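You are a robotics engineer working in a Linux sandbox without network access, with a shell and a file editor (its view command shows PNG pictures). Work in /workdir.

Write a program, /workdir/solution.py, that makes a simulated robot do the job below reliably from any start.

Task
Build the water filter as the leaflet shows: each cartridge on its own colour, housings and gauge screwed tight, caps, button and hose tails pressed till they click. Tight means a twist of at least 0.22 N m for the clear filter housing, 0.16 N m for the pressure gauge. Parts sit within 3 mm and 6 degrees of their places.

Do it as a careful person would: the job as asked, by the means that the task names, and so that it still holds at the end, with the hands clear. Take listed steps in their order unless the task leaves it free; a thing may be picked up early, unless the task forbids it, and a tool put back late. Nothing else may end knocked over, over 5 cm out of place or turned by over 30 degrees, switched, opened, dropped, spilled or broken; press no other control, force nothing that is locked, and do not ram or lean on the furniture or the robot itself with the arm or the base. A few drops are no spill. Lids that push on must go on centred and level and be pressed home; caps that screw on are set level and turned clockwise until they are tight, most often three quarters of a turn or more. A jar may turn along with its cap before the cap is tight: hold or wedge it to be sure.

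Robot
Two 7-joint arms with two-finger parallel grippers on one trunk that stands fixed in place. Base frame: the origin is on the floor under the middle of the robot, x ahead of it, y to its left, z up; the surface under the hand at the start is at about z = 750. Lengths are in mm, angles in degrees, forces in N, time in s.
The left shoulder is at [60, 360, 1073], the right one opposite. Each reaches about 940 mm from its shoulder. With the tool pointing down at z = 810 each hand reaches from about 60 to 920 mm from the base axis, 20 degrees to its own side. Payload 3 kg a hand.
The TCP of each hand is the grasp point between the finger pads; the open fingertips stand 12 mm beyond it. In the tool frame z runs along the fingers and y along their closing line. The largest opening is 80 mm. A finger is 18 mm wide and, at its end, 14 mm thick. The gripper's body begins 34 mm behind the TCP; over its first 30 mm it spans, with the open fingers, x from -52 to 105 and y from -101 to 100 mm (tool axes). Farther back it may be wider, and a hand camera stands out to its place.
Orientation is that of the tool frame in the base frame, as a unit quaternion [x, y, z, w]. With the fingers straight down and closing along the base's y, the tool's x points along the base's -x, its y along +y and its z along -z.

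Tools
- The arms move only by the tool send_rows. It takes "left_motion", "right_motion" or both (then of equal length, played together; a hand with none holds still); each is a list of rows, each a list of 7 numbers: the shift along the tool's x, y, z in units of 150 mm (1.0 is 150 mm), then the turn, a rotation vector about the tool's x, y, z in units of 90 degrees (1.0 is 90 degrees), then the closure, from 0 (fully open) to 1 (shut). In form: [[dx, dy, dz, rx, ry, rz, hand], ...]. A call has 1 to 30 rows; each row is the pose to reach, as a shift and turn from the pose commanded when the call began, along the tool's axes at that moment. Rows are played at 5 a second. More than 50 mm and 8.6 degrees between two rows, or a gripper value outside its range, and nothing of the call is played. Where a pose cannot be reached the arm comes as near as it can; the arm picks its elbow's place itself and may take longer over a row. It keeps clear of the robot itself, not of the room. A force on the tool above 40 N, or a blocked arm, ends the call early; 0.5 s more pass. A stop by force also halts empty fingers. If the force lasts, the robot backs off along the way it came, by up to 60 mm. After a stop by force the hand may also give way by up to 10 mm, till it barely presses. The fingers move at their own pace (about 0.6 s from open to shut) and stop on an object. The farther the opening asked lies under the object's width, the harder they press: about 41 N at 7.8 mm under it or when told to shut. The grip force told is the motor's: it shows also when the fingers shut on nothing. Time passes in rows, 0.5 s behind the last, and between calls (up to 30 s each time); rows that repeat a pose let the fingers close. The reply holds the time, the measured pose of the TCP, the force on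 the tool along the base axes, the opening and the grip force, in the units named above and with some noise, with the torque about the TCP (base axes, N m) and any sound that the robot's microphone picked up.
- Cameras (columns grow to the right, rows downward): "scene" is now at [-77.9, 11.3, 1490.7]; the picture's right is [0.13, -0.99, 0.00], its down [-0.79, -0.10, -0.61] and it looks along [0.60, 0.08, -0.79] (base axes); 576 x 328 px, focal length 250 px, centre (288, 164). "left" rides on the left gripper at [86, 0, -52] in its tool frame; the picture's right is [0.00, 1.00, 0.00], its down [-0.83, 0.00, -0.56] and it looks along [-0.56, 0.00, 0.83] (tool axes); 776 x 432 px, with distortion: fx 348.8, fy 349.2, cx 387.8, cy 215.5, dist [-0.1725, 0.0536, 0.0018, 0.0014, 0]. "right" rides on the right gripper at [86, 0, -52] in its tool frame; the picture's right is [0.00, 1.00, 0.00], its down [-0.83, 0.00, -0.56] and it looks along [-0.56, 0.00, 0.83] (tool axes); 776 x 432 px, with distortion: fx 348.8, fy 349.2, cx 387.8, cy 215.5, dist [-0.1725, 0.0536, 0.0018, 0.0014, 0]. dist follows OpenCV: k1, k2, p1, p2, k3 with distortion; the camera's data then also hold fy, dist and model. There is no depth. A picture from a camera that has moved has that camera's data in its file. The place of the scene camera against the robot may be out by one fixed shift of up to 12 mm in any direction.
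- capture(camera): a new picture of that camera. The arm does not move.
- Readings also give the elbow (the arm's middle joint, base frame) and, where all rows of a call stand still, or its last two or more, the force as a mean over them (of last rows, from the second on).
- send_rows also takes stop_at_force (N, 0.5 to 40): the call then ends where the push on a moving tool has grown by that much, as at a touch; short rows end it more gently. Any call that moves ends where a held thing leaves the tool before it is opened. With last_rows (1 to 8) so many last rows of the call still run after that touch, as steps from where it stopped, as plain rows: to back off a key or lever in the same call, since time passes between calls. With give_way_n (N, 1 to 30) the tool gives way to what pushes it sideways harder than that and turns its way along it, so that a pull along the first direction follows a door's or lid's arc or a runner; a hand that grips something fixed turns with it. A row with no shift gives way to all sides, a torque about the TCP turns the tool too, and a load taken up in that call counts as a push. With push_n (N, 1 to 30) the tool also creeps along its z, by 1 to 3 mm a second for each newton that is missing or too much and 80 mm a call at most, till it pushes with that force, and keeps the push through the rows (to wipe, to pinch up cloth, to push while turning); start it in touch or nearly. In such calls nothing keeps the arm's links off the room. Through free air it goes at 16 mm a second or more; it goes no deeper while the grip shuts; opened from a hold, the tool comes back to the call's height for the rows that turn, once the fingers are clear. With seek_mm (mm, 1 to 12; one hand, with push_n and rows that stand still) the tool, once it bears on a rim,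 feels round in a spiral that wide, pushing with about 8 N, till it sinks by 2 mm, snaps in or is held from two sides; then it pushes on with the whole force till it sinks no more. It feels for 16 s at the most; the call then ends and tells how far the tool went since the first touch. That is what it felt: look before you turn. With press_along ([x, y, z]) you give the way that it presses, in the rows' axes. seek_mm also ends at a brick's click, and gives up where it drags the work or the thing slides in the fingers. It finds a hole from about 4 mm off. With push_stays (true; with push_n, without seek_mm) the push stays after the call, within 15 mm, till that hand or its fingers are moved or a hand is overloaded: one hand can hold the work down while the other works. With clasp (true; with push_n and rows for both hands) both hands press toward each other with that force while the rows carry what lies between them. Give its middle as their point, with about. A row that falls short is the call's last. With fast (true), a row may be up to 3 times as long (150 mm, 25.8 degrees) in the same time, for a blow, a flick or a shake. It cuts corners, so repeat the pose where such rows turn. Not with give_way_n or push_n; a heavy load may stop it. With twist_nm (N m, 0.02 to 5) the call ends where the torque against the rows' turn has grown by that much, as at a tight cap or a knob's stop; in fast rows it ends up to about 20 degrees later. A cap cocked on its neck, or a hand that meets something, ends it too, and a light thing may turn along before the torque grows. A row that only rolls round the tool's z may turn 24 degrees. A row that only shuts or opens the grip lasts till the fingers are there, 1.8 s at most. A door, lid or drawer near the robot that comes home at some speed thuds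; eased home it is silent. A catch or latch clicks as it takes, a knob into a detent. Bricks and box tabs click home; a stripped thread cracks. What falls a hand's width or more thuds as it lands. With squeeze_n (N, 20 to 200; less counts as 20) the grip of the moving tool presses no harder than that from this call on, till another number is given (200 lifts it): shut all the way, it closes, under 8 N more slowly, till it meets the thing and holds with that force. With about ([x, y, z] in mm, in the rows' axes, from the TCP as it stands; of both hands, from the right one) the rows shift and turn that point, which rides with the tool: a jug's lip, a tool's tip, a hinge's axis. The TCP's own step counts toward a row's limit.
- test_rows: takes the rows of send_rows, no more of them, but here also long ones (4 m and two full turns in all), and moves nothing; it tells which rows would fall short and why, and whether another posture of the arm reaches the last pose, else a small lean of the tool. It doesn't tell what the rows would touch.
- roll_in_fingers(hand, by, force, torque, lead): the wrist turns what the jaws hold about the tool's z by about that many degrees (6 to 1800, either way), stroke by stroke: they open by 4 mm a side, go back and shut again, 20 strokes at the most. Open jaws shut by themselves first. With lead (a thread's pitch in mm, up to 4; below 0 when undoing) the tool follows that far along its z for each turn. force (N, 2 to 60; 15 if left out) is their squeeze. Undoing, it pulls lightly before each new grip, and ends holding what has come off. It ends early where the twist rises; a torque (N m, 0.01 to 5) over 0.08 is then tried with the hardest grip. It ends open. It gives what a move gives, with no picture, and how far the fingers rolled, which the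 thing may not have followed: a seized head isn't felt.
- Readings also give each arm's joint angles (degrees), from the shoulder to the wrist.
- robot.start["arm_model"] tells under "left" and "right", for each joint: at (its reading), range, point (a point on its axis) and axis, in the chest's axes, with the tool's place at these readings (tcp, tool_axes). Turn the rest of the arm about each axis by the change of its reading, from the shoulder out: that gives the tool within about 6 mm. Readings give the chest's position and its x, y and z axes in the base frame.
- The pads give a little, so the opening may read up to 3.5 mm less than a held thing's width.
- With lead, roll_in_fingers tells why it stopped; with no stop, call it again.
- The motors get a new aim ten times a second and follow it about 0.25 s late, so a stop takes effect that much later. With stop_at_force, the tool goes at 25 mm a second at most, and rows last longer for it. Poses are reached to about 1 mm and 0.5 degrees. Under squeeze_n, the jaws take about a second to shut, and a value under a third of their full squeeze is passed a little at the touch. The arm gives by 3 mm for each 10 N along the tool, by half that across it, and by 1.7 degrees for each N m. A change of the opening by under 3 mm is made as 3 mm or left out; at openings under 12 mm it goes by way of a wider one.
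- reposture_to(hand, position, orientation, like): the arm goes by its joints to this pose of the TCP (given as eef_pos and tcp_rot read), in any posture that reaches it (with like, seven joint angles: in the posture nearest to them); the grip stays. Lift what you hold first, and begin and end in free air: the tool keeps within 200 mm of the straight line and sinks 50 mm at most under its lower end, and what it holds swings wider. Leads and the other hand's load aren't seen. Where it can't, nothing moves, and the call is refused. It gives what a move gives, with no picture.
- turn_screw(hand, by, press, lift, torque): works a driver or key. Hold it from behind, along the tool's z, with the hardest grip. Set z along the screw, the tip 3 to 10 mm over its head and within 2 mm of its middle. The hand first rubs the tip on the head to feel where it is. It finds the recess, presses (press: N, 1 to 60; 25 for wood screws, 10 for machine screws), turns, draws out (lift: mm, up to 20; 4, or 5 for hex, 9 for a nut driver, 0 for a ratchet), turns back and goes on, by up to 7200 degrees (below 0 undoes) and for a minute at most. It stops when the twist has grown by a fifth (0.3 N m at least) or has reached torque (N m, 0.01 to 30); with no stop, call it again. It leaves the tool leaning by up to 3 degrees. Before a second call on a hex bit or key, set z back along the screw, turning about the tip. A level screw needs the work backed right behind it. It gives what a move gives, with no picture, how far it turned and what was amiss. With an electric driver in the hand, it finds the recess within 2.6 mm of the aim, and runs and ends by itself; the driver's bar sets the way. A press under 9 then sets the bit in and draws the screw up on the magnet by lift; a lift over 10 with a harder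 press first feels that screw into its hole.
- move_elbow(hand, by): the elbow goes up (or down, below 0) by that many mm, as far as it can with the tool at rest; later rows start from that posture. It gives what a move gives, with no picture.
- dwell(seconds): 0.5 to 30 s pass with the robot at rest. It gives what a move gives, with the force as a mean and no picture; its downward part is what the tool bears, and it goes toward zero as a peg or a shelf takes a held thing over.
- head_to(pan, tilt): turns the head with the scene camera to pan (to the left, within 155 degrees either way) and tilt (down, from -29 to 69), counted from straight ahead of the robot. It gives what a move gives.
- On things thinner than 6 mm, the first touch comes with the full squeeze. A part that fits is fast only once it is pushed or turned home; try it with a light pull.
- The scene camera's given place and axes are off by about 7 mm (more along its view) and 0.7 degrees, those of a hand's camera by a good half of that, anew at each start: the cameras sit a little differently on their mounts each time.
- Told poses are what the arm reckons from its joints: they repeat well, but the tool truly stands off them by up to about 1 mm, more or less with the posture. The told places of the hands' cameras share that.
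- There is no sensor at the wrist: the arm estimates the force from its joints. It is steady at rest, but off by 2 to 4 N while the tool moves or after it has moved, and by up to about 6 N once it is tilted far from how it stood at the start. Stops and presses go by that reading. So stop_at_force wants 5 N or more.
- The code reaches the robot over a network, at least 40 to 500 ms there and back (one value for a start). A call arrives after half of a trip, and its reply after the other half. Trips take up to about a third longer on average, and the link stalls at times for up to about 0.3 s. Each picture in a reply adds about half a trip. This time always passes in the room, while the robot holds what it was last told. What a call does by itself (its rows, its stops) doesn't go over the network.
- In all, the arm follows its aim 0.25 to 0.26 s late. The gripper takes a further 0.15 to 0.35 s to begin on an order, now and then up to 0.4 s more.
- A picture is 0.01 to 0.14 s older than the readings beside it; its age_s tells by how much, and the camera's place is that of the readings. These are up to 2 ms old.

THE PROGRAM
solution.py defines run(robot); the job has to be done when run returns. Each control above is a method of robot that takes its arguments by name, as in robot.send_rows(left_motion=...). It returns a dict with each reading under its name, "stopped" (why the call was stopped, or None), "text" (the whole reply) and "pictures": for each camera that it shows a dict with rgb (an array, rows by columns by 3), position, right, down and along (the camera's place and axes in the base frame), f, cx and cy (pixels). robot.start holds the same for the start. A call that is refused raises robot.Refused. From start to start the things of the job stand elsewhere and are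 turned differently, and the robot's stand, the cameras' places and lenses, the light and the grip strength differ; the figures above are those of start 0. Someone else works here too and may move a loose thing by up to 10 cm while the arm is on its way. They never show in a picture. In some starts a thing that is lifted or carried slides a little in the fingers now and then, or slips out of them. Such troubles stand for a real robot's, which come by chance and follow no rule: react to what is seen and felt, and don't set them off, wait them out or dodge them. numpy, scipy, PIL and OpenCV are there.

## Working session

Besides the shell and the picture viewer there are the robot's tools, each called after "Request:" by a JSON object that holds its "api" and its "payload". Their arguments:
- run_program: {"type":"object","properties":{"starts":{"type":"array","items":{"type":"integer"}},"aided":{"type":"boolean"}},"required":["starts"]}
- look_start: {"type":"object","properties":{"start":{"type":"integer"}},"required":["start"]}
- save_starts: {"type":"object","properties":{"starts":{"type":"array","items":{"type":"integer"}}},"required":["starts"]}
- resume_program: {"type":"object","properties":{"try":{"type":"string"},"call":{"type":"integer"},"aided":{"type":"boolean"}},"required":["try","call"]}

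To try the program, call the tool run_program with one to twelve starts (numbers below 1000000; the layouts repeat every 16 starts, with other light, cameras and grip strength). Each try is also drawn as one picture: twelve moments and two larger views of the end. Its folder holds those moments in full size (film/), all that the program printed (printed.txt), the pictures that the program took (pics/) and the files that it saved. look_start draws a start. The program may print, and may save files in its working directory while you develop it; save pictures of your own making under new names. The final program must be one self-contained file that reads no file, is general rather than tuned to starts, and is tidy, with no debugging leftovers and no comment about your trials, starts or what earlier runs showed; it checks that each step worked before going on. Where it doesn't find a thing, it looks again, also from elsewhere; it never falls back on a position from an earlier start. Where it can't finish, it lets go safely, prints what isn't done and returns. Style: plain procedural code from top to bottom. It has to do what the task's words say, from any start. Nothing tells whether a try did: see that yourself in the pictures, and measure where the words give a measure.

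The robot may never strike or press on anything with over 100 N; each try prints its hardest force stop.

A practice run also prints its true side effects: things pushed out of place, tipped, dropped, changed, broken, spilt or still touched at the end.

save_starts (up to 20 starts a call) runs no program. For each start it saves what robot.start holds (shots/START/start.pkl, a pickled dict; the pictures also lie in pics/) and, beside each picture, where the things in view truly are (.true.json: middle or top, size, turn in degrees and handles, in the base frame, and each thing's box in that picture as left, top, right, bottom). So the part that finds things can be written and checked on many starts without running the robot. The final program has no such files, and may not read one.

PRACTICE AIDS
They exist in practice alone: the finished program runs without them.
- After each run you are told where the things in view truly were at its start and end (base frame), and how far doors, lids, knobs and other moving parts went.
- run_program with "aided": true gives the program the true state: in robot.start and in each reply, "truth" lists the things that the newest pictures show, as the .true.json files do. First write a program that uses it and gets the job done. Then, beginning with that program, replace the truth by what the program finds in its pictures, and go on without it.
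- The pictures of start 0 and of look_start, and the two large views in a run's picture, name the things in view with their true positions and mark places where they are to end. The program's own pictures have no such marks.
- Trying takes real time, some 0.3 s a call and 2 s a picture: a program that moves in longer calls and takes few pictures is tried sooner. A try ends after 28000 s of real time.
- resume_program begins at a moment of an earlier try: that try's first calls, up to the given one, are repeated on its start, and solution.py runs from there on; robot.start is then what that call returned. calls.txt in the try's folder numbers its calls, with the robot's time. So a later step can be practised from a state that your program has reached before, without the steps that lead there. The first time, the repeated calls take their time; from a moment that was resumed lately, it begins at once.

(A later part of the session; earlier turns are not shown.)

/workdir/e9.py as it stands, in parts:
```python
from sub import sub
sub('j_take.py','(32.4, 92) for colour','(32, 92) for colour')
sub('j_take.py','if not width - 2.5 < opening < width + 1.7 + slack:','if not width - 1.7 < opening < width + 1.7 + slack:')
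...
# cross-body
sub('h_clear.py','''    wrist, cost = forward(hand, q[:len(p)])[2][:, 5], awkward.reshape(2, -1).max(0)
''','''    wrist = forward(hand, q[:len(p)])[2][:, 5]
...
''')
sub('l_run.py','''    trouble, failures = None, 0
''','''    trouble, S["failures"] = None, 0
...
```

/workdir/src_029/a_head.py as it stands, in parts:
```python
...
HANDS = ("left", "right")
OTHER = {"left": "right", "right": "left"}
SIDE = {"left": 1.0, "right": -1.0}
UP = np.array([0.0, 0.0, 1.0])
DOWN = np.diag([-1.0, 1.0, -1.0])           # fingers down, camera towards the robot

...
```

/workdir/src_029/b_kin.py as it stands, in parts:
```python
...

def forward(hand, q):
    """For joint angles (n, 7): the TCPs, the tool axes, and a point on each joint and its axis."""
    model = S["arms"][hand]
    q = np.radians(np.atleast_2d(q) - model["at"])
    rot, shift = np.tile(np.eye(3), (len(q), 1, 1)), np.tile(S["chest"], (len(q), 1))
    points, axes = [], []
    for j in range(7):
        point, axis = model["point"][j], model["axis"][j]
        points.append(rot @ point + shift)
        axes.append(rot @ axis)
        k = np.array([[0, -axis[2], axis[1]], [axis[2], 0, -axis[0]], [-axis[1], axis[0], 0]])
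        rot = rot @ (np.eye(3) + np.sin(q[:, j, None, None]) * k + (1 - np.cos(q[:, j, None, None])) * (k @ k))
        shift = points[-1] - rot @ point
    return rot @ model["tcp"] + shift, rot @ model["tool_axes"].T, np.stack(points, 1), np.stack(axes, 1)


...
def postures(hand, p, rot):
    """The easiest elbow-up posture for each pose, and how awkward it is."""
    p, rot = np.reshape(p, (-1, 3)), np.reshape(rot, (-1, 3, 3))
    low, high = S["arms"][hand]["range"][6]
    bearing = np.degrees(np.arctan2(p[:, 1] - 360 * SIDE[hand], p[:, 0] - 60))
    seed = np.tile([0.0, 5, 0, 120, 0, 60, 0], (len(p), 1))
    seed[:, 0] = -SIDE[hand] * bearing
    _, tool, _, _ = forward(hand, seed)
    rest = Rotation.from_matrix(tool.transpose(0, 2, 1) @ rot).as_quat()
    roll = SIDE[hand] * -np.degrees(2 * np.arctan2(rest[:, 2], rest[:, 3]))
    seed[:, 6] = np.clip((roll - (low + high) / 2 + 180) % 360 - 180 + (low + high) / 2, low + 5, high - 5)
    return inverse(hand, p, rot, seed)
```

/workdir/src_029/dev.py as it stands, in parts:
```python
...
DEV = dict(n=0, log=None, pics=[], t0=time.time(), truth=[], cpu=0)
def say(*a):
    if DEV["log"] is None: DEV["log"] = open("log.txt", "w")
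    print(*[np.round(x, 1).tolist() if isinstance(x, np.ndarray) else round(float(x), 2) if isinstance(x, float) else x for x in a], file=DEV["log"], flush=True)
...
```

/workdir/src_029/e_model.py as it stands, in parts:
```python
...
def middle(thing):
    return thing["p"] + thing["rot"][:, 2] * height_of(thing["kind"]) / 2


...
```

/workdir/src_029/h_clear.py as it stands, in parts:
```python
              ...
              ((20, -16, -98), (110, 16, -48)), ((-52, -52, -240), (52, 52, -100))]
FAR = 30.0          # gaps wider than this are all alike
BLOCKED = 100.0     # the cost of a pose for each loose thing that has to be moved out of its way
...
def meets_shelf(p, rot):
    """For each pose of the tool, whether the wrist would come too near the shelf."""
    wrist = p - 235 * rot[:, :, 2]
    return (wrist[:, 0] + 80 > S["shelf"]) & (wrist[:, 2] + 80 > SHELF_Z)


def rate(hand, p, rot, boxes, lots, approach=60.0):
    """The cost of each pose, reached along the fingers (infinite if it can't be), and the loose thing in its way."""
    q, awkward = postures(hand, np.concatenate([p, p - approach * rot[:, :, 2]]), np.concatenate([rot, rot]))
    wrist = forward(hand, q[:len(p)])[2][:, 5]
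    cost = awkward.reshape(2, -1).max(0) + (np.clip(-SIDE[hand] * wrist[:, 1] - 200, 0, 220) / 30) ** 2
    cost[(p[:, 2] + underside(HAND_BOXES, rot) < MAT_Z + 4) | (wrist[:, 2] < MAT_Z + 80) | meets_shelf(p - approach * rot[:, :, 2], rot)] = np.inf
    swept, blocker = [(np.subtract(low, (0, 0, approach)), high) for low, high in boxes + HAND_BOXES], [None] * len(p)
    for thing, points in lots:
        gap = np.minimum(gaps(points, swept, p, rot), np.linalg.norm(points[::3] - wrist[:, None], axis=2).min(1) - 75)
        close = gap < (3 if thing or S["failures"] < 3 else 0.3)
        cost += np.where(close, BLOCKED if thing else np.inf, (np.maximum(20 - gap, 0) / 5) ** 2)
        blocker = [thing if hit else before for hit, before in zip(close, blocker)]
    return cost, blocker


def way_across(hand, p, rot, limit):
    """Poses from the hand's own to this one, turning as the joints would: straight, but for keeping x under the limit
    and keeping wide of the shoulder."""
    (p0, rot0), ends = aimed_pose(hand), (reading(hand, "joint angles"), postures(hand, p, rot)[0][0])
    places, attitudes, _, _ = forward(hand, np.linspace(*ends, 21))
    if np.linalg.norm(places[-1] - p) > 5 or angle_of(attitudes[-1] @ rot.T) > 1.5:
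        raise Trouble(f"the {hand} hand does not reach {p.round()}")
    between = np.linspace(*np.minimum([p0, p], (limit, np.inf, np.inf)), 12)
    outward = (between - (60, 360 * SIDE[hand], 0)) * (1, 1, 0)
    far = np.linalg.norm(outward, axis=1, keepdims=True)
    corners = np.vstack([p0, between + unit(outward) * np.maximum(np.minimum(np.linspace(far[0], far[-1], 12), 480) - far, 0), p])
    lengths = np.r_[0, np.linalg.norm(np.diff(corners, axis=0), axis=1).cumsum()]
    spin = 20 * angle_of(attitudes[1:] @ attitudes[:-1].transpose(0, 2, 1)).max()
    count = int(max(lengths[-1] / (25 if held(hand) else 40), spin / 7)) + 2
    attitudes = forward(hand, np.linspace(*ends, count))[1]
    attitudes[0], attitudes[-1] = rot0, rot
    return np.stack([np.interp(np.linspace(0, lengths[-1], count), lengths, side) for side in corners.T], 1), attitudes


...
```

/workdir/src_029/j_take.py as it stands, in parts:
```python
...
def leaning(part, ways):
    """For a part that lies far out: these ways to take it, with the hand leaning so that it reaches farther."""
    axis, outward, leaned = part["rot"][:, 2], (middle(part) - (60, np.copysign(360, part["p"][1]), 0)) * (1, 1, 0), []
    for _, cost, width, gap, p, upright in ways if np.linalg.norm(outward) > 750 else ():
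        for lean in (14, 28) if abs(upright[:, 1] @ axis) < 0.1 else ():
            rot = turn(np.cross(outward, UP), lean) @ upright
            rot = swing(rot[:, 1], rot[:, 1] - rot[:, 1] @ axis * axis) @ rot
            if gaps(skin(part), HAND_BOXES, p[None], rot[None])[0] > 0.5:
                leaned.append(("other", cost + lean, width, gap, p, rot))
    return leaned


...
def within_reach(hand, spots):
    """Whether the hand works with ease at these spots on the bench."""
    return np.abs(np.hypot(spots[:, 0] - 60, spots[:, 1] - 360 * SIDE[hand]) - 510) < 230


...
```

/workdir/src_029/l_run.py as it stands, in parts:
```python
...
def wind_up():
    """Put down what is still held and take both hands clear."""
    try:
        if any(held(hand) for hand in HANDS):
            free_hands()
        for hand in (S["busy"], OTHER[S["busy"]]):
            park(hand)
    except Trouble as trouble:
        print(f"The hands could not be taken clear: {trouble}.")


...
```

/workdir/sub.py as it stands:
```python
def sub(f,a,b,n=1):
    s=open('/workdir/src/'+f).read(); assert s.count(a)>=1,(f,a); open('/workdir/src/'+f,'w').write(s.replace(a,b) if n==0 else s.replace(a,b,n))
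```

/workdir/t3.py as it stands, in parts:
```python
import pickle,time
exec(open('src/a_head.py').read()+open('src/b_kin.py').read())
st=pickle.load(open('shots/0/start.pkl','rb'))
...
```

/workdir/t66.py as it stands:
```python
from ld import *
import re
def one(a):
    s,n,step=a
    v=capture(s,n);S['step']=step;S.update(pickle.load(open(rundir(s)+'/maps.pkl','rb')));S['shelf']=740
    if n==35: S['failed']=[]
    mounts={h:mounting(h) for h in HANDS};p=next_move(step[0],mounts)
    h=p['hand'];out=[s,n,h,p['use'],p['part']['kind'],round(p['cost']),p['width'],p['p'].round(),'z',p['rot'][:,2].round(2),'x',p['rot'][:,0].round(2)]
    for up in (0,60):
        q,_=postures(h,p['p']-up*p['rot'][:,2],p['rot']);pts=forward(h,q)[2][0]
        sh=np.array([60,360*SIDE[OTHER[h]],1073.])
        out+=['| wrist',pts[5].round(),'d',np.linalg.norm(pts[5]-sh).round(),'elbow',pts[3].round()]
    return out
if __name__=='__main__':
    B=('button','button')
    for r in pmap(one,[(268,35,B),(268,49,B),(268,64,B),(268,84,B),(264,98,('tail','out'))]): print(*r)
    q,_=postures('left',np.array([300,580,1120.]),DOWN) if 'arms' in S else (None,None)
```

```bash
cd /workdir && cat src/d_cam.py src/e_model.py src/f_fit.py
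```

```text
# ---------------------------------------------------------------- cameras

def make_view(picture, hand=None):
    """A picture with its camera. For a hand camera the tool's pose at the moment of the picture is kept."""
    view = dict(hand=hand, rgb=picture["rgb"], smooth=cv2.GaussianBlur(picture["rgb"].astype(np.float32), (0, 0), 0.7),
                told=np.array(picture["position"], float),
                told_axes=Rotation.from_matrix(np.array([picture[k] for k in ("right", "down", "along")]).T).as_matrix(),
                focal=np.array([picture["f"], picture.get("fy", picture["f"])]),
                centre=np.array([picture["cx"], picture["cy"]]) - 0.5,
                dist=np.array(picture.get("dist", np.zeros(5)), float))
    if hand:
        place, axes = S["mount"][hand]
        view["tool_axes"] = view["told_axes"] @ axes.T
        view["tcp"] = view["told"] - view["tool_axes"] @ place
        view["gap"] = float(reading(hand, "opening"))
    return correct(view, S["fix"].get(hand, np.zeros(6)))


def correct(view, fix):
    """Shift (mm) and turn (degrees) the camera from its told place, in its own axes."""
    view["eye"] = view["told"] + view["told_axes"] @ fix[:3]
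    view["axes"] = view["told_axes"] @ from_rotvec(fix[3:])
    return view


def project(view, points):
    """Pixels of points (..., 3); what is behind the camera or far aside gets a place outside the picture."""
    c = (points - view["eye"]) @ view["axes"]
    z = np.maximum(c[..., 2], 1e-3)
    x, y = np.clip(c[..., 0] / z, -3, 3), np.clip(c[..., 1] / z, -3, 3)
    k1, k2, p1, p2, _ = view["dist"]
    r2 = x * x + y * y
    bend = 1 + k1 * r2 + k2 * r2 * r2
    return np.stack([x * bend + 2 * p1 * x * y + p2 * (r2 + 2 * x * x),
                     y * bend + p1 * (r2 + 2 * y * y) + 2 * p2 * x * y], -1) * view["focal"] + view["centre"]


def in_picture(view, px, border=4):
    return ((px > border) & (px < np.array(view["rgb"].shape[1::-1]) - 1 - border)).all(-1)


def camera_rays(view, pixels):
    k = np.array([[view["focal"][0], 0, view["centre"][0]], [0, view["focal"][1], view["centre"][1]], [0, 0, 1]])
    flat = cv2.undistortPointsIter(np.array(pixels, float).reshape(-1, 1, 2), k, view["dist"], None, None,
                                   (cv2.TERM_CRITERIA_COUNT, 25, 0))[:, 0]
    return unit(np.hstack([flat, np.ones((len(flat), 1))]))


def meet(eye_a, ray_a, eye_b, ray_b):
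    """For pairs of rays: their miss as an angle, and the point where they come closest."""
    normal, span = np.cross(ray_a, ray_b), eye_b - eye_a
    size = np.maximum((normal * normal).sum(-1), 1e-9)
    far_a, far_b = (np.cross(span, ray_b) * normal).sum(-1) / size, (np.cross(span, ray_a) * normal).sum(-1) / size
    miss = (span * normal).sum(-1) / np.sqrt(size) / np.maximum(np.hypot(far_a, far_b), 50)
    return miss, (eye_a + ray_a * far_a[:, None] + eye_b + ray_b * far_b[:, None]) / 2


def matched_rays(views):
    """Features seen in two pictures: the numbers of the pictures and the rays in the cameras' axes."""
    sift, found = cv2.SIFT_create(1500, contrastThreshold=0.012, enable_precise_upscale=True), []
    for view in views:
        keys, looks = sift.detectAndCompute(cv2.cvtColor(view["rgb"], cv2.COLOR_RGB2GRAY), None)
        keep = [i for i, key in enumerate(keys) if key.size < 14]
        found.append((camera_rays(view, [keys[i].pt for i in keep]), looks[keep]))
    pairs = []
    for i, a in enumerate(views):
        for j, b in enumerate(views[:i]):
            if np.linalg.norm(a["eye"] - b["eye"]) < 40:
                continue
            best = cv2.BFMatcher().knnMatch(found[i][1], found[j][1], k=2)
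            good = np.array([(m.queryIdx, m.trainIdx) for m, n in best if m.distance < 0.75 * n.distance], int).reshape(-1, 2)
            ray_a, ray_b = found[i][0][good[:, 0]], found[j][0][good[:, 1]]
            miss, points = meet(a["eye"], ray_a @ a["axes"].T, b["eye"], ray_b @ b["axes"].T)
            keep = (np.abs(miss) < 0.035) & (points[:, 2] > 700) & (points[:, 2] < np.minimum(a["eye"], b["eye"])[2] - 90)
            keep &= ((ray_a @ a["axes"].T) * (ray_b @ b["axes"].T)).sum(1) < 0.99
            pairs += [(i, j, *ra, *rb) for ra, rb in zip(ray_a[keep], ray_b[keep])]
    pairs = np.array(pairs).reshape(-1, 8)
    return pairs[:, 0].astype(int), pairs[:, 1].astype(int), pairs[:, 2:5], pairs[:, 5:]


def sample(image, pixels):
    pixels = np.asarray(pixels, np.float32)
    flat = pixels.reshape(-1, 2)
    flat = np.pad(flat, ((0, -len(flat) % 512 or 512 * (len(flat) == 0)), (0, 0))).reshape(-1, 512, 2)
    values = cv2.remap(image, flat, None, cv2.INTER_LINEAR, borderMode=cv2.BORDER_REPLICATE)
    return values.reshape((-1,) + image.shape[2:])[:pixels.size // 2].reshape(pixels.shape[:-1] + image.shape[2:])


def edge_pixels(view, edges):
    """Pixels and outward normals of edge points, each given as (point, step along the edge, step outward)."""
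    px = project(view, edges)
    normal = unit(px[:, 1] - px[:, 0])[:, ::-1] * [1, -1]
    return px[:, 0], normal * np.sign(((px[:, 2] - px[:, 0]) * normal).sum(1))[:, None]


def pad_edges(view):
    """The four edges of each black finger pad that the hand's own camera sees well."""
    along, edges = np.linspace(0, 1, 8)[:, None], []
    for side in (-1, 1):
        for a, b, out in (((8.34, 9.41, -3.6), (8.34, 9.41, 7.9), (0, 1, 0)), ((6.3, 8.06, -5.56), (-6.3, 8.06, -5.56), (0, 1, 0)),
                          ((8.34, 2.5, 9.94), (8.34, 7.9, 9.94), (0, 0, 1)), ((-8.34, 1.5, -5.56), (-8.34, 6.6, -5.56), (-1, 0, 0))):
            p = np.array(a) * (1 - along) + np.array(b) * along + [0, view["gap"] / 2, 0]
            edges.append(np.stack([p, p + 0.02 * (np.array(b) - a), p + 0.3 * np.array(out)], 1) * [1, side, 1])
    return edge_pixels(view, view["tcp"] + np.concatenate(edges) @ view["tool_axes"].T)


def find_pads(views):
    """Where the pads' edges are in the mean of one hand's pictures, in which all but the fingers is blurred."""
    grey = cv2.GaussianBlur(np.mean([view["rgb"].mean(2) for view in views], 0).astype(np.float32) + 1, (0, 0), 1)
    shifts = np.stack(np.meshgrid(np.arange(-45, 46.0), np.arange(-45, 46.0)), -1).reshape(-1, 1, 2)
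    steps, found = np.arange(-7, 7.01, 0.25), []
    for px, normal in zip(*(np.split(a, 2) for a in pad_edges(views[0]))):
        bright = lambda out: np.log(sample(grey, px + shifts + out * normal))
        px = px + shifts[(np.minimum(bright(2.5) - bright(-2.5), 0.7) - 0.5 * bright(-4)).mean(1).argmax()]
        profile = sample(grey, px[:, None] + normal[:, None] * steps[:, None])
        found.append(px + normal * peak_centre(profile[:, 4:] - profile[:, :-4], steps[2:-2])[:, None])
    return np.concatenate(found)


def peak_centre(strength, steps, best=None):
    """For each row, the middle of its highest (or the given) peak."""
    best = strength.argmax(1) if best is None else best
    weight = np.maximum(strength - 0.6 * strength[np.arange(len(best)), best, None], 0) + 1e-9
    weight = weight * (np.abs(steps - steps[best, None]) < 2.1)
    return (weight * steps).sum(1) / weight.sum(1)


def calibrate(views):
    """Find how the hand cameras really sit, from features seen in several pictures and from the finger pads."""
    i, j, ray_a, ray_b = matched_rays(views)
    told, axes = np.array([v["told"] for v in views]), np.array([v["told_axes"] for v in views])
    hand_of = np.array([HANDS.index(v["hand"]) for v in views])
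    own = [[v for v in views if v["hand"] == hand] for hand in HANDS]
    pads = [find_pads(group) for group in own]

    def misses(x):
        fixes = x[:12].reshape(2, 6)[hand_of] + x[12:].reshape(-1, 6)
        eyes, turned = told + np.einsum("nij,nj->ni", axes, fixes[:, :3]), axes @ from_rotvec(fixes[:, 3:])
        miss, points = meet(eyes[i], np.einsum("nij,nj->ni", turned[i], ray_a), eyes[j], np.einsum("nij,nj->ni", turned[j], ray_b))
        rows = [350 * miss]
        for group, found, fix in zip(own, pads, x[:12].reshape(2, 6)):
            px, normal = pad_edges(correct(group[0], fix))
            rows.append(((found - px) * normal).sum(1))
        return np.concatenate(rows), points

    spread = np.r_[np.tile([3, 3, 4, 0.3, 0.3, 0.3], 2), np.tile([0.3, 0.3, 0.3, 0.03, 0.03, 0.03], len(views))]
    x = np.zeros(len(spread))
    for n, scale in enumerate((15, 10, 6, 4, 3, 2, 1.5, 1, 0.7, 0.7, 0.7, 0.7)):
        miss, points = misses(x)
        if n % 4 == 0:
            jac = np.stack([(misses(x + 0.05 * e)[0] - miss) / 0.05 for e in np.eye(len(x))], 1)
        weight = 1 / (scale ** 2 + miss ** 2)
        x -= np.linalg.solve(jac.T @ (jac * weight[:, None]) + np.diag(spread ** -2), jac.T @ (weight * miss) + x / spread ** 2)
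    for group, hand, fix in zip(own, HANDS, x[:12].reshape(2, 6)):
        S["fix"][hand] = fix
        for view in group:
            correct(view, fix)
    return points[np.abs(miss[:len(i)]) < 0.7]



# ---------------------------------------------------------------- the things' shapes

TABLE_Z, MAT_Z, PUCK_Z = 750.0, 757.0, 769.3
# Round parts, from the socket up, as tubes: colour, inner radius, outer radius, from, to.
# Seen from afar, the gauge's bright rim is one with its dial.
SHAPES = {
    "button": [("yellow", 0, 9.65, 0.4, 16.5), ("hole", 0, 3.8, 0, 0.4)],
    "tail": [("brass", 0, 8.55, 0.2, 16.2), ("brass", 0, 4.8, 16.2, 31.4), ("brass", 0, 4.3, 31.4, 35.8),
             ("hole", 0, 4.0, 0, 0.2), ("hole", 0, 2.4, 35.8, 36)],
    "gauge": [("steel", 0, 18.55, 12.3, 27.2), ("steel", 0, 16.6, 27.2, 28.8), ("white", 0, 16.4, 28.8, 29), ("brass", 0, 10.5, 0, 12.3)],
    "far gauge": [("steel", 0, 18.55, 12.3, 27.3), ("white", 0, 18, 27.3, 27.5), ("brass", 0, 10.5, 0, 12.3)],
    "ring": [("red", 23.1, 27.45, 0.7, 4.4)],
    "cap": [("green", 0, 12.55, 0.2, 13.3), ("hole", 0, 5, 0, 0.2)],
    "housing": [("pale", 0, 18.3, 135.7, 151.7), ("pale", 23, 27.9, 0.7, 13.4), ("clear", 0, 27, 13.4, 135.7)],
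    "pin": [("wood", 0, 4.3, 0, 8)],
}
COLOURS = ("white", "black", "orange")
for colour in COLOURS:
    collar, socket = ("white", "steel") if colour == "white" else ("steel", "hole")
    SHAPES[colour] = [(colour, 0, 16, 7, 92), (colour, 0, 16.45, 92, 98.8), ("steel", 0, 5, 98.8, 105.8),
                      (collar, 0, 16.1, 0.4, 7), (socket, 0, 5.8, 0, 0.4)]
# The base in its own axes: half length, half width, corner radius and height of the slab, and what stands on it.
HALF_X, HALF_Y, CORNER, SLAB = 134.4, 65.3, 20.0, 30.0
BOSSES = {"white": (-85.0, 21.0), "black": (0.0, 21.0), "orange": (85.0, 21.0)}
PEGS = {"in": (-107.0, -43.0), "gauge": (-42.5, -43.0), "button": (42.5, -43.0), "out": (107.0, -43.0)}
BOSS_TOP, SPIGOT_TOP, PEG_TOP = 46.0, 66.0, 40.0


def new_thing(kind, p, rot):
    """A thing: p is the middle of its foot or socket, and the last column of rot is its axis."""
    return dict(kind=kind, p=np.array(p, float), rot=np.array(rot, float), on=None)


def things_of(kind):
    return [thing for thing in S["things"] if thing["kind"] == kind]


def held(hand):
    return next((thing for thing in S["things"] if thing["on"] == hand), None)


def forget(thing):
    S["things"] = [other for other in S["things"] if other is not thing]
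    S["lost"].add(thing["kind"])


def carrier_pose(carrier):
    return tool_pose(carrier) if carrier in HANDS else (S["base"]["p"], S["base"]["rot"])


def attach(thing, carrier):
    """From now on the thing goes along with a hand or with the base."""
    p, rot = carrier_pose(carrier)
    thing.update(on=carrier, local=(rot.T @ (thing["p"] - p), rot.T @ thing["rot"]))


def follow():
    """Bring the places of held and mounted things up to date."""
    for thing in S["things"]:
        if thing["on"]:
            p, rot = carrier_pose(thing["on"])
            thing["p"], thing["rot"] = p + rot @ thing["local"][0], rot @ thing["local"][1]


def riders(thing):
    """The mounted parts as they would stand if this thing were the base."""
    return [new_thing(part["kind"], thing["p"] + thing["rot"] @ part["local"][0], thing["rot"] @ part["local"][1])
            for part in S["things"] if part["on"] == thing["kind"]]


def located():
    """The things whose places are known: the mounted parts are lost when the base is."""
    return [thing for thing in S["things"] if thing["on"] != "base" or things_of("base")]


def tilt_of(thing):
    return angle_between(thing["rot"][:, 2], UP)


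def bearing_of(thing):
    return float(np.degrees(np.arctan2(thing["rot"][1, 2], thing["rot"][0, 2])))


def height_of(kind):
    return max(tube[-1] for tube in own_tubes(kind))


def radius_of(kind):
    return max(tube[4] for tube in own_tubes(kind))


def middle(thing):
    return thing["p"] + thing["rot"][:, 2] * height_of(thing["kind"]) / 2


def own_tubes(kind):
    """Colour, x, y, inner radius, outer radius, from, to."""
    if kind != "base":
        return [(c, 0, 0, *sizes) for c, *sizes in SHAPES[kind]]
    tubes = [("blue", x * (HALF_X - CORNER), y * (HALF_Y - CORNER), 0, CORNER, 2.2, SLAB - 1) for x in (-1, 1) for y in (-1, 1)]
    for colour, (x, y) in BOSSES.items():
        tubes += [("white", x, y, 0, 21.7, SLAB + 1, BOSS_TOP - 0.6), (colour, x, y, 0, 18.3, BOSS_TOP - 0.6, BOSS_TOP),
                  (colour, x, y, 0, 5.7, BOSS_TOP, SPIGOT_TOP - 0.6)]
    return tubes + [({"gauge": "brass", "button": "white"}.get(name, "steel"), x, y, 0, 3.3, SLAB, PEG_TOP - 0.6)
                    for name, (x, y) in PEGS.items()]


def lowest(thing):
    axis = thing["rot"][:, 2]
    return thing["p"][2] + min(min(z0 * axis[2], z1 * axis[2]) - outer * np.hypot(*axis[:2])
                               for _, _, _, _, outer, z0, z1 in own_tubes(thing["kind"]))


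def finger_boxes(gap):
    """Lower and upper corners in the tool's axes."""
    half = gap / 2
    boxes = [((-9, half, -6), (9, half + 14.5, 12)), ((-10, half + 8, -14), (10, half + 21, -5)),
             ((-11, half + 11, -34), (11, half + 27, -14))]
    return boxes + [((a[0], -b[1], a[2]), (b[0], -a[1], b[2])) for a, b in boxes]


def solids(things, clear_too=False):
    """The tubes (colour, foot, axis, radii, length) and boxes (colour, place, axes, corners) of these things."""
    tubes, boxes = [], []
    for thing in things:
        p, rot = thing["p"], thing["rot"]
        tubes += [(c, p + rot @ (x, y, z0), rot[:, 2], inner, outer, z1 - z0)
                  for c, x, y, inner, outer, z0, z1 in own_tubes(thing["kind"]) if clear_too or c != "clear"]
        if thing["kind"] == "base":
            boxes += [("blue", p, rot, (-x, -y, 2.2), (x, y, SLAB - 1)) for x, y in ((HALF_X, HALF_Y - CORNER), (HALF_X - CORNER, HALF_Y))]
    return tubes, boxes


def cast(eye, targets, tubes, boxes):
    """For rays from the eye through the targets: the number of the first solid met (-1: none) and how far it is."""
    d, far = unit(targets - eye), [np.full((len(targets), 1), 1e6)]
    with np.errstate(invalid="ignore", divide="ignore"):
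        if tubes:
            foot, axis, inner, outer, length = (np.array(column) for column in list(zip(*tubes))[1:])
            o = eye - foot
            oz, dz = (o * axis).sum(1), d @ axis.T
            a, b, c = 1 - dz * dz + 1e-14, d @ o.T - oz * dz, (o * o).sum(1) - oz * oz
            root, hole = np.sqrt(b * b - a * (c - outer ** 2)), np.sqrt(b * b - a * (c - inner ** 2))
            enter = np.maximum((-b - root) / a, np.minimum(-oz / dz, (length - oz) / dz))
            leave = np.minimum((-b + root) / a, np.maximum(-oz / dz, (length - oz) / dz))
            enter = np.where((enter > (-b - hole) / a) & (enter < (-b + hole) / a), (-b + hole) / a, enter)
            far.append(np.where((enter < leave) & (enter > 0), enter, np.inf))
        if boxes:
            p, rot, low, high = (np.array(column, float) for column in list(zip(*boxes))[1:])
            o, e = np.einsum("bi,bij->jb", eye - p, rot)[:, None], d @ rot.transpose(2, 1, 0)
            one, two = (low.T[:, None] - o) / e, (high.T[:, None] - o) / e
            enter, leave = np.minimum(one, two).max(0), np.maximum(one, two).min(0)
            far.append(np.where((enter < leave) & (enter > 0), enter, np.inf))
    far = np.hstack(far)
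    return far.argmin(1) - 1, far.min(1)


# ---------------------------------------------------------------- fitting shapes to pictures

# Bounds of log(red / green), log(green / blue) and log(brightness), with the mat as the measure of the light.
TINTS = {
    "blue": (-1.3, -0.2, -1.1, -0.28, -1.5, 1.2), "green": (-1.5, -0.25, 0.2, 1.5, -1.5, 1.2),
    "red": (0.7, 2.0, -0.2, 0.45, -1.5, 1.2), "orange": (0.38, 0.9, 0.45, 1.8, -1.2, 1.2),
    "yellow": (0.0, 0.37, 0.58, 2.6, -1.0, 1.2), "brass": (0.0, 0.47, 0.58, 2.4, -1.3, 1.2),
    "white": (-0.06, 0.18, -0.12, 0.22, -0.05, 1.5), "black": (-0.1, 0.25, -0.2, 0.25, -3.0, -0.55),
    "steel": (-0.15, 0.2, -0.15, 0.3, -0.7, 1.2), "mat": (-0.22, 0.0, -0.2, 0.08, -0.9, 0.45),
    "clear": (-0.32, -0.15, -0.22, 0.0, -0.6, 0.5), "olive": (-0.14, 0.03, 0.03, 0.2, -0.5, 0.5),
    "pale": (-0.13, 0.18, -0.13, 0.22, 0.05, 1.5), "wood": (0.1, 0.6, 0.15, 0.7, -1.0, 1.0), "hole": (-2, 2, -2, 3, -3.0, -0.6),
}
SOFTNESS = np.array([0.1, 0.12, 0.3])


def tints_at(view, px):
    rgb = sample(view["smooth"], px) * S["gain"].get(view["hand"], 1.0) + 6
    return np.log(np.stack([rgb[..., 0] / rgb[..., 1], rgb[..., 1] / rgb[..., 2], rgb.mean(-1) / 96], -1))


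def likeness(tints, bounds):
    bounds = np.asarray(bounds)
    return np.clip((np.minimum(tints - bounds[..., ::2], bounds[..., 1::2] - tints) / SOFTNESS).min(-1) + 0.5, 0, 1)


def balance(views, spot):
    """Set each camera's gains so that the mat round this spot gets its usual colour."""
    points = spot + np.stack(np.meshgrid(np.arange(-120, 60, 6), np.arange(-300, 330, 6), 0), -1).reshape(-1, 3)
    for hand in {view["hand"] for view in views}:
        rgb = np.concatenate([sample(view["smooth"], project(view, points))[in_picture(view, project(view, points))]
                              for view in views if view["hand"] == hand]) + 1
        grey = np.abs(np.log(rgb[:, 0] / rgb[:, 2]) + 0.2) < 0.35
        S["gain"][hand] = np.array([80, 90, 100]) / np.median(rgb[grey] if grey.any() else rgb, 0)


def screens(view, things, clear_too=False):
    """The solids that may hide something from this camera: the things and its own fingers."""
    tubes, boxes = solids(things, clear_too)
    return tubes, boxes + [("finger", view["tcp"], view["tool_axes"], np.subtract(low, 1.0), np.add(high, 1.0))
                           for low, high in finger_boxes(view["gap"])]


def edge_points(eye, tubes, boxes):
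    """Points on the rims and sides of solids, with the edge's direction and the solid's number."""
    points, along, owner = [], [], []
    for n, (_, foot, axis, inner, outer, length) in enumerate(tubes):
        toward, side, _ = frame(axis, eye - foot + 1e-3).T
        for radius in (inner, outer)[inner == 0:]:
            angle = np.linspace(0, 2 * np.pi, int(10 + radius), endpoint=False)[:, None] + 0.1
            for z in (0, length)[length < 1:]:
                points.append(foot + axis * z + radius * (toward * np.cos(angle) + side * np.sin(angle)))
                along.append(side * np.cos(angle) - toward * np.sin(angle))
        steps, lean = np.arange(2, length - 1, 2.5 + length / 25)[:, None], min(outer / abs((eye - foot) @ toward), 1)
        for sign in (-1, 1):
            points.append(foot + axis * steps + outer * (toward * lean + side * sign * np.sqrt(1 - lean ** 2)))
            along.append(axis + 0 * steps)
        owner += [n] * (sum(map(len, points)) - len(owner))
    for n, (_, p, rot, low, high) in enumerate(boxes):
        k = int(high[0] == HALF_X)
        steps = np.arange(low[k] + 4, high[k], 9.0)[:, None]
        for across in (low[1 - k], high[1 - k]):
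            for z in (low[2], high[2]):
                points.append(p + rot[:, k] * steps + rot[:, 1 - k] * across + rot[:, 2] * z)
                along.append(rot[:, k] + 0 * steps)
        owner += [n - len(boxes)] * (sum(map(len, points)) - len(owner))
    return np.concatenate(points), np.concatenate(along), np.array(owner)


def outline(view, thing, hiding):
    """The thing's edges that this camera sees: points, outward normals, colours, and which of them are mere shading.
    Once mounted, the button counts as a mark on the base."""
    blurred = thing["kind"] == "gauge" and np.linalg.norm(thing["p"] - view["eye"]) > 260
    marks = [part for part in riders(thing) if part["kind"] == "button"]
    tubes, boxes = solids([dict(thing, kind="far gauge") if blurred else thing] + marks)
    points, along, owner = edge_points(view["eye"], tubes, boxes)
    keep = in_picture(view, project(view, points), 6)
    points, along, owner = points[keep], along[keep], owner[keep]
    tubes, boxes = tubes + hiding[0], hiding[1] + boxes
    owner = owner % (len(tubes) + len(boxes))
    colours = np.array([solid[0] for solid in tubes + boxes] + ["none"])
    far, normal = np.linalg.norm(points - view["eye"], axis=1), unit(np.cross(along, points - view["eye"]))
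    aside = normal * (far / view["focal"][0])[:, None]
    met, depth = cast(view["eye"], np.concatenate([points + k * aside for k in (-0.4, 0.4, -2.5, 2.5)]), tubes, boxes)
    met, depth = met.reshape(4, -1), depth.reshape(4, -1)
    flip = met[0] != owner
    met, normal = np.where(flip, met[[1, 0, 3, 2]], met), np.where(flip[:, None], -normal, normal)
    seen, hidden = colours[met], far - np.where(flip, depth[[1, 0]], depth[:2])
    crease = (met == owner).all(0) & (hidden < 1.5).all(0) & (thing["kind"] not in ("base", "ring"))
    keep = (met[0] == owner) & (seen[0] != seen[1]) & (hidden[1] < 3) & (seen[2] == seen[0]) & (seen[3] != "finger") | crease
    return points[keep], normal[keep], seen[0][keep], (crease | (seen[0] == "steel"))[keep]


def measure(view, points, normal, colours, shading, reach):
    """For each edge point: how far out (mm) the picture has the edge, px per mm there, and how well it shows (0 to 1)."""
    px = project(view, points)
    out = project(view, points + normal) - px
    scale, steps = np.linalg.norm(out, axis=1), np.arange(-reach - 2, reach + 2.1, 0.5)
    line_px = px[:, None] + (out / scale[:, None])[:, None] * steps[:, None]
    like = likeness(tints_at(view, line_px), np.array([TINTS[c] for c in colours])[:, None])
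    rgb = sample(view["smooth"], line_px)
    slope = np.linalg.norm(rgb[:, 5:-3] - rgb[:, 3:-5], axis=-1)
    contrast = np.linalg.norm(rgb[:, 6:-2] - rgb[:, 2:-6], axis=-1) / (np.linalg.norm(rgb[:, 4:-4], axis=-1) + 20)
    beyond = np.where(shading[:, None], np.where(colours[:, None] == "steel", 0.7, like[:, 8:]), 1.15 - like[:, 8:])
    worth = np.minimum(contrast, 0.25) * 4 * (0.15 + like[:, :-8]) * beyond / 1.32
    steps, rows = steps[4:-4], np.arange(len(px))
    best = (worth * np.exp(-0.5 * (steps / reach) ** 2) * (slope + 1) ** 0.3).argmax(1)
    best = np.where(np.abs(steps - steps[best, None]) < 1.1, slope, 0).argmax(1)
    return peak_centre(slope, steps, best) / scale, scale, worth[rows, best]


def others(thing, view):
    """The solids in front of which or behind which the thing may lie in this view."""
    span = lambda one: np.degrees((height_of(one["kind"]) / 2 + (125 if one["kind"] == "base" else 30))
                                  / np.linalg.norm(middle(one) - view["eye"]))
    near = [other for other in S["things"] if other is not thing and other["on"] != thing["kind"]
            and span(other) + span(thing) > angle_between(middle(other) - view["eye"], middle(thing) - view["eye"])]
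    return screens(view, near + [part for part in riders(thing) if part["kind"] != "button"], thing["kind"] == "base")


def displace(thing, pivot, shift, rot):
    thing["p"], thing["rot"] = pivot + shift + rot @ (thing["p"] - pivot), rot @ thing["rot"]


def fit(thing, views, spread, axes=np.eye(3), reaches=(8, 5, 3, 2, 2)):
    """Move the thing so that its edges lie on the pictures' edges. The spread (mm and degrees, in these axes) tells
    how far it may be from where it is thought to be. Notes the share of its outline that was found, and the evidence."""
    hiding, whole = [others(thing, view) for view in views], np.zeros(6)
    both = np.kron(np.eye(2), axes)
    prior = both @ np.diag(np.array(spread, float) ** -2) @ both.T
    thing.update(score=0.0, evidence=0.0)
    for reach in reaches:
        pivot, rows = middle(thing), [np.zeros((0, 9))]
        for view, screen in zip(views, hiding):
            points, normal, colours, shading = outline(view, thing, screen)
            if len(points):
                out, scale, worth = measure(view, points, normal, colours, shading, reach)
                jac = np.hstack([normal, np.radians(np.cross(points - pivot, normal))])
                rows.append(np.column_stack([jac * scale[:, None], out * scale, worth, shading]))
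        rows, step = np.concatenate(rows), np.zeros(6)
        jac, miss, worth, clear = rows[:, :6], rows[:, 6], rows[:, 7], rows[:, 8] == 0
        if clear.sum() < 6:
            return thing
        for width in (1.0, 0.6, 0.4, 0.3):
            weight = worth / (1 + ((miss - jac @ step) / (width * reach)) ** 2) ** 2
            step = np.linalg.solve(jac.T @ (jac * weight[:, None]) + prior, jac.T @ (weight * miss) - prior @ whole)
        displace(thing, pivot, step[:3], from_rotvec(step[3:]))
        whole += step
    found = worth * np.exp(-0.5 * (miss - jac @ step) ** 2)
    thing.update(score=float(found[clear].sum() / (clear.sum() + 4)), evidence=float((found - np.where(clear, 0.3, 0.12)).sum()))
    return thing
```

```bash
cd /workdir && python3 - <<'E'
from sub import sub
sub('a_head.py','''UP = np.array([0.0, 0.0, 1.0])
''','''SHOULDER = {hand: np.array([60.0, 360 * SIDE[hand], 1073]) for hand in HANDS}
UP = np.array([0.0, 0.0, 1.0])
''')
sub('b_kin.py','''def forward(hand, q):''','''def from_shoulder(hand, points):
    """The level way from this arm's shoulder to the points."""
    return (points - SHOULDER[hand]) * (1, 1, 0)


def forward(hand, q):''')
sub('b_kin.py','''    bearing = np.degrees(np.arctan2(p[:, 1] - 360 * SIDE[hand], p[:, 0] - 60))
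    seed = np.tile([0.0, 5, 0, 120, 0, 60, 0], (len(p), 1))
    seed[:, 0] = -SIDE[hand] * bearing
''','''    ahead, aside, _ = from_shoulder(hand, p).T
    seed = np.tile([0.0, 5, 0, 120, 0, 60, 0], (len(p), 1))
    seed[:, 0] = -SIDE[hand] * np.degrees(np.arctan2(aside, ahead))
''')
sub('h_clear.py','''    outward = (between - (60, 360 * SIDE[hand], 0)) * (1, 1, 0)
''','''    outward = from_shoulder(hand, between)
''')
sub('h_clear.py','''    cost[(p[:, 2] + underside''','''    cost += 40 * (np.linalg.norm(from_shoulder(OTHER[hand], wrist), axis=1) < 220)
    cost[(p[:, 2] + underside''')
sub('j_take.py','''(middle(part) - (60, np.copysign(360, part["p"][1]), 0)) * (1, 1, 0), []''','''from_shoulder("left" if part["p"][1] > 0 else "right", middle(part)), []''')
sub('j_take.py','''np.abs(np.hypot(spots[:, 0] - 60, spots[:, 1] - 360 * SIDE[hand]) - 510) < 230''','''np.abs(np.linalg.norm(from_shoulder(hand, spots), axis=1) - 510) < 230''')
sub('l_run.py','''    except Trouble as trouble:
        print(f"Stopped because {trouble}. Not done:"''','''    except Exception as trouble:        # whatever went wrong, the hands are still taken clear
        say("CRASH" * (not isinstance(trouble, Trouble)), traceback.format_exc())  #DEV
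        print(f"Stopped because {trouble}. Not done:"''')
E
./mk.sh; sed -i 's/for r in pmap(one,.*/for r in pmap(one,[(268,36,B),(268,50,B),(264,86,("tail","out"))]): print(*r)/; s/if n==35/if n==36/' t66.py; sed -i "s/v=capture(s,n);/v=capture(s,n);S['failed']=[];/" t66.py; python3 t66.py; cat lint.py
```

```text
import ast,sys,builtins,symtable
src=open(sys.argv[1]).read();top=symtable.symtable(src,'s','exec')
defined={s.get_name() for s in top.get_symbols() if s.is_assigned() or s.is_imported() or s.is_namespace()}
used={s.get_name() for s in top.get_symbols() if s.is_referenced()}
def walk(t):
    for c in t.get_children():
        for s in c.get_symbols():
            if s.is_global() and s.is_referenced(): used.add(s.get_name())
        walk(c)
walk(top)
print('undefined',used-defined-set(dir(builtins)),'unused',defined-used-{'run'})
tree=ast.parse(src)
for f in ast.walk(tree):
    if isinstance(f,ast.FunctionDef):
        st={n.id for n in ast.walk(f) if isinstance(n,ast.Name) and isinstance(n.ctx,ast.Store)}|{a.arg for a in f.args.args}
        ld={n.id for n in ast.walk(f) if isinstance(n,ast.Name) and isinstance(n.ctx,ast.Load)}
        if st-ld-{'_'}: print('unused local',f.name,st-ld-{'_'})
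        sh=(st&defined)-{'colour','_'}
        if sh: print('shadows',f.name,sh)
print('lines',len(src.splitlines()),'longest',max(map(len,src.splitlines())))multiprocessing.pool.RemoteTraceback: 
"""
Traceback (most recent call last):
  File "/workdir/t66.py", line 7, in one
    mounts={h:mounting(h) for h in HANDS};p=next_move(step[0],mounts)
              ~~~~~~~~^^^
  File "<string>", line 1636, in mounting
  File "<string>", line 1636, in <genexpr>
  File "<string>", line 1627, in over_seat
  File "<string>", line 1583, in seat_line
TypeError: 'NoneType' object is not subscriptable
"""

The above exception was the direct cause of the following exception:

Traceback (most recent call last):
  File "/workdir/t66.py", line 16, in <module>
    for r in pmap(one,[(268,36,B),(268,50,B),(264,86,("tail","out"))]): print(*r)
             ~~~~^^^^^^^^^^^^^^^^^^^^^^^^^^^^^^^^^^^^^^^^^^^^^^^^^^^^^
  File "/workdir/ld.py", line 52, in pmap
    with mp.Pool(2) as p: return p.map(f,L,1)
                                 ~~~~~^^^^^^^
TypeError: 'NoneType' object is not subscriptable
```

```bash
cd /workdir && sed -i 's/(268,36,B),(268,50,B)/(268,45,B),(268,60,B),(268,80,B)/' t66.py && python3 t66.py; (timeout 400 python3 t18.py 60 56 96 100 > v/dry.txt 2>&1); cat v/dry.txt
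```

```text
268 45 right other button 65 18.7 [319. 321. 768.] z [ 0.45  0.04 -0.89] x [0.89 0.07 0.45] | wrist [245. 228. 958.] d 255.0 elbow [ 141.  -68. 1195.] | wrist [ 218.  226. 1012.] d 216.0 elbow [ 128.  -85. 1235.]
268 60 right other button 66 18.7 [320. 321. 769.] z [ 0.45  0.05 -0.89] x [0.88 0.11 0.45] | wrist [247. 224. 958.] d 258.0 elbow [ 142.  -69. 1197.] | wrist [ 220.  221. 1012.] d 221.0 elbow [ 129.  -87. 1238.]
268 80 right other button 66 18.7 [320. 321. 769.] z [ 0.45  0.05 -0.89] x [0.89 0.1  0.45] | wrist [247. 224. 959.] d 257.0 elbow [ 142.  -69. 1197.] | wrist [ 220.  221. 1012.] d 220.0 elbow [ 129.  -87. 1238.]
264 86 right other tail 189 17.1 [326. 338. 765.] z [ 0.  0. -1.] x [-0.89 -0.46  0.  ] | wrist [295. 256. 972.] d 276.0 elbow [ 172.  -66. 1160.] | wrist [ 295.  256. 1032.] d 260.0 elbow [ 167.  -77. 1196.]
8 button:Le1 tail:Rs34 J white:Le2* tail:Ls6 black:Le1* gauge:Le9 stroke135 ring:Re8 J ring:Re7 ring:Re11 white:Le1 J black:Le0 orange:Le8 cap:Re1 J cap:Re10 cap:Lo45* J cap:Le2 housing:Ls10 stroke135 housing:Ls10 J stroke135 housing:Rs13 stroke135 {'rows': 2559, 'calls': 248} cpu 59
12 button:Ro65* button:Re11 tail:Rs15 orange:Le1* tail:Lo51* tail:Rs10 gauge:Le7 stroke135 ring:Re8 J ring:Re7 ring:Re11 white:Le1 J black:Le0 orange:Le0 cap:Re1 J cap:Re4 cap:Le4 J housing:Ls11 stroke135 housing:Rs10 stroke135 housing:Ls15 stroke135 {'rows': 2555, 'calls': 245} cpu 60
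0 housing:Rs19* button:Re9 tail:Rs20 tail:Ro45* tail:Ls9 J gauge:Ro61* gauge:Re9 stroke75 ring:Re7 ring:Re7 ring:Re11 white:Le6 J black:Le0 orange:Le0 cap:Re1 J cap:Re2 cap:Re7 housing:Le4 J stroke135 housing:Ls10 stroke135 housing:Rs11 stroke135 {'rows': 2592, 'calls': 248} cpu 61
4 button:Re24 tail:Lo59* J tail:Rs7 J orange:Le0* tail:Ro61* J tail:Rs6 gauge:Le6 stroke135 ring:Re8 J ring:Re7 ring:Re10 white:Ls8 J housing:Ls9* J black:Ls17 orange:Re0 cap:Re0 cap:Re0 cap:Re6 housing:Re4 stroke135 housing:Rs13 stroke135 housing:Ls14 stroke135 {'rows': 2902, 'calls': 275} cpu 69
```

```bash
cd /workdir && python3 - <<'E'
from sub import sub
sub('h_clear.py','''    cost += 40 * (np.linalg.norm(from_shoulder(OTHER[hand], wrist), axis=1) < 220)
''','''    cost += 40 * (np.linalg.norm(from_shoulder(OTHER[hand], p - (WRIST + approach) * rot[:, :, 2]), axis=1) < 215)
''')
sub('h_clear.py','''    wrist = p - 235 * rot[:, :, 2]
''','''    wrist = p - WRIST * rot[:, :, 2]
''')
sub('h_clear.py','''FAR = 30.0 ''','''WRIST = 235.0       # how far the wrist is behind the TCP
FAR = 30.0 ''')
E
./mk.sh; python3 t66.py; (timeout 300 python3 t18.py 60 103 > v/dry.txt 2>&1); cat v/dry.txt
```

```text
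268 45 right other button 78 18.7 [322. 321. 768.] z [ 0.14  0.06 -0.99] x [0.91 0.38 0.16] | wrist [274. 223. 965.] d 277.0 elbow [ 163.  -76. 1195.] | wrist [ 266.  219. 1024.] d 254.0 elbow [ 155.  -93. 1235.]
268 60 right other button 76 18.7 [322. 321. 769.] z [ 0.14  0.07 -0.99] x [0.9  0.42 0.16] | wrist [275. 221. 965.] d 278.0 elbow [ 164.  -76. 1197.] | wrist [ 266.  217. 1025.] d 256.0 elbow [ 155.  -94. 1237.]
268 80 right other button 75 18.7 [322. 321. 770.] z [ 0.14  0.07 -0.99] x [0.9  0.41 0.16] | wrist [275. 221. 966.] d 277.0 elbow [ 164.  -76. 1197.] | wrist [ 266.  217. 1025.] d 255.0 elbow [ 155.  -94. 1237.]
264 86 right other tail 189 17.1 [326. 338. 765.] z [ 0.  0. -1.] x [-0.89 -0.46  0.  ] | wrist [295. 256. 972.] d 276.0 elbow [ 172.  -66. 1160.] | wrist [ 295.  256. 1032.] d 260.0 elbow [ 167.  -77. 1196.]
7 housing:Ls7* button:Lo53* button:Le3 tail:Ro53* J tail:Rs9 white:Le0* tail:Ro60* tail:Rs8 gauge:Le4 stroke135 ring:Re8 J ring:Re7 ring:Le13 J white:Le0 black:Le0 orange:Le0 cap:Re1 J cap:Re2 cap:Re4 housing:Re4 stroke135 housing:Ls19 J stroke135 housing:Ls20 stroke135 {'rows': 2816, 'calls': 267} cpu 66
12 button:Ro76* button:Ro80* button:Ro80* button:Ro80* button:Ro80* button:Ro80* button:Ro80* button:Ro80* button:Ro80* button:Ro80* button:Ro80* button:Ro80* button:Ro80* button:Ro80* button:Ro80* button:Ro80* button:Ro80* button:Ro80* button:Ro80* button:Ro80* button:Ro80* button:Ro80* button:Ro80* button:Ro80* button:Ro80* button:Ro80* button:Ro80* button:Ro80* button:Ro80* button:Ro80* tail:Rs15 orange:Le1* tail:Lo51* tail:Rs10 gauge:Le7 stroke135 ring:Re8 J ring:Re7 ring:Re11 white:Le1 J black:Le0 orange:Le0 cap:Re1 J cap:Re4 cap:Le4 J housing:Ls11 stroke135 housing:Rs10 stroke135 housing:Ls15 stroke135 {'rows': 4467, 'calls': 496} cpu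 127
```

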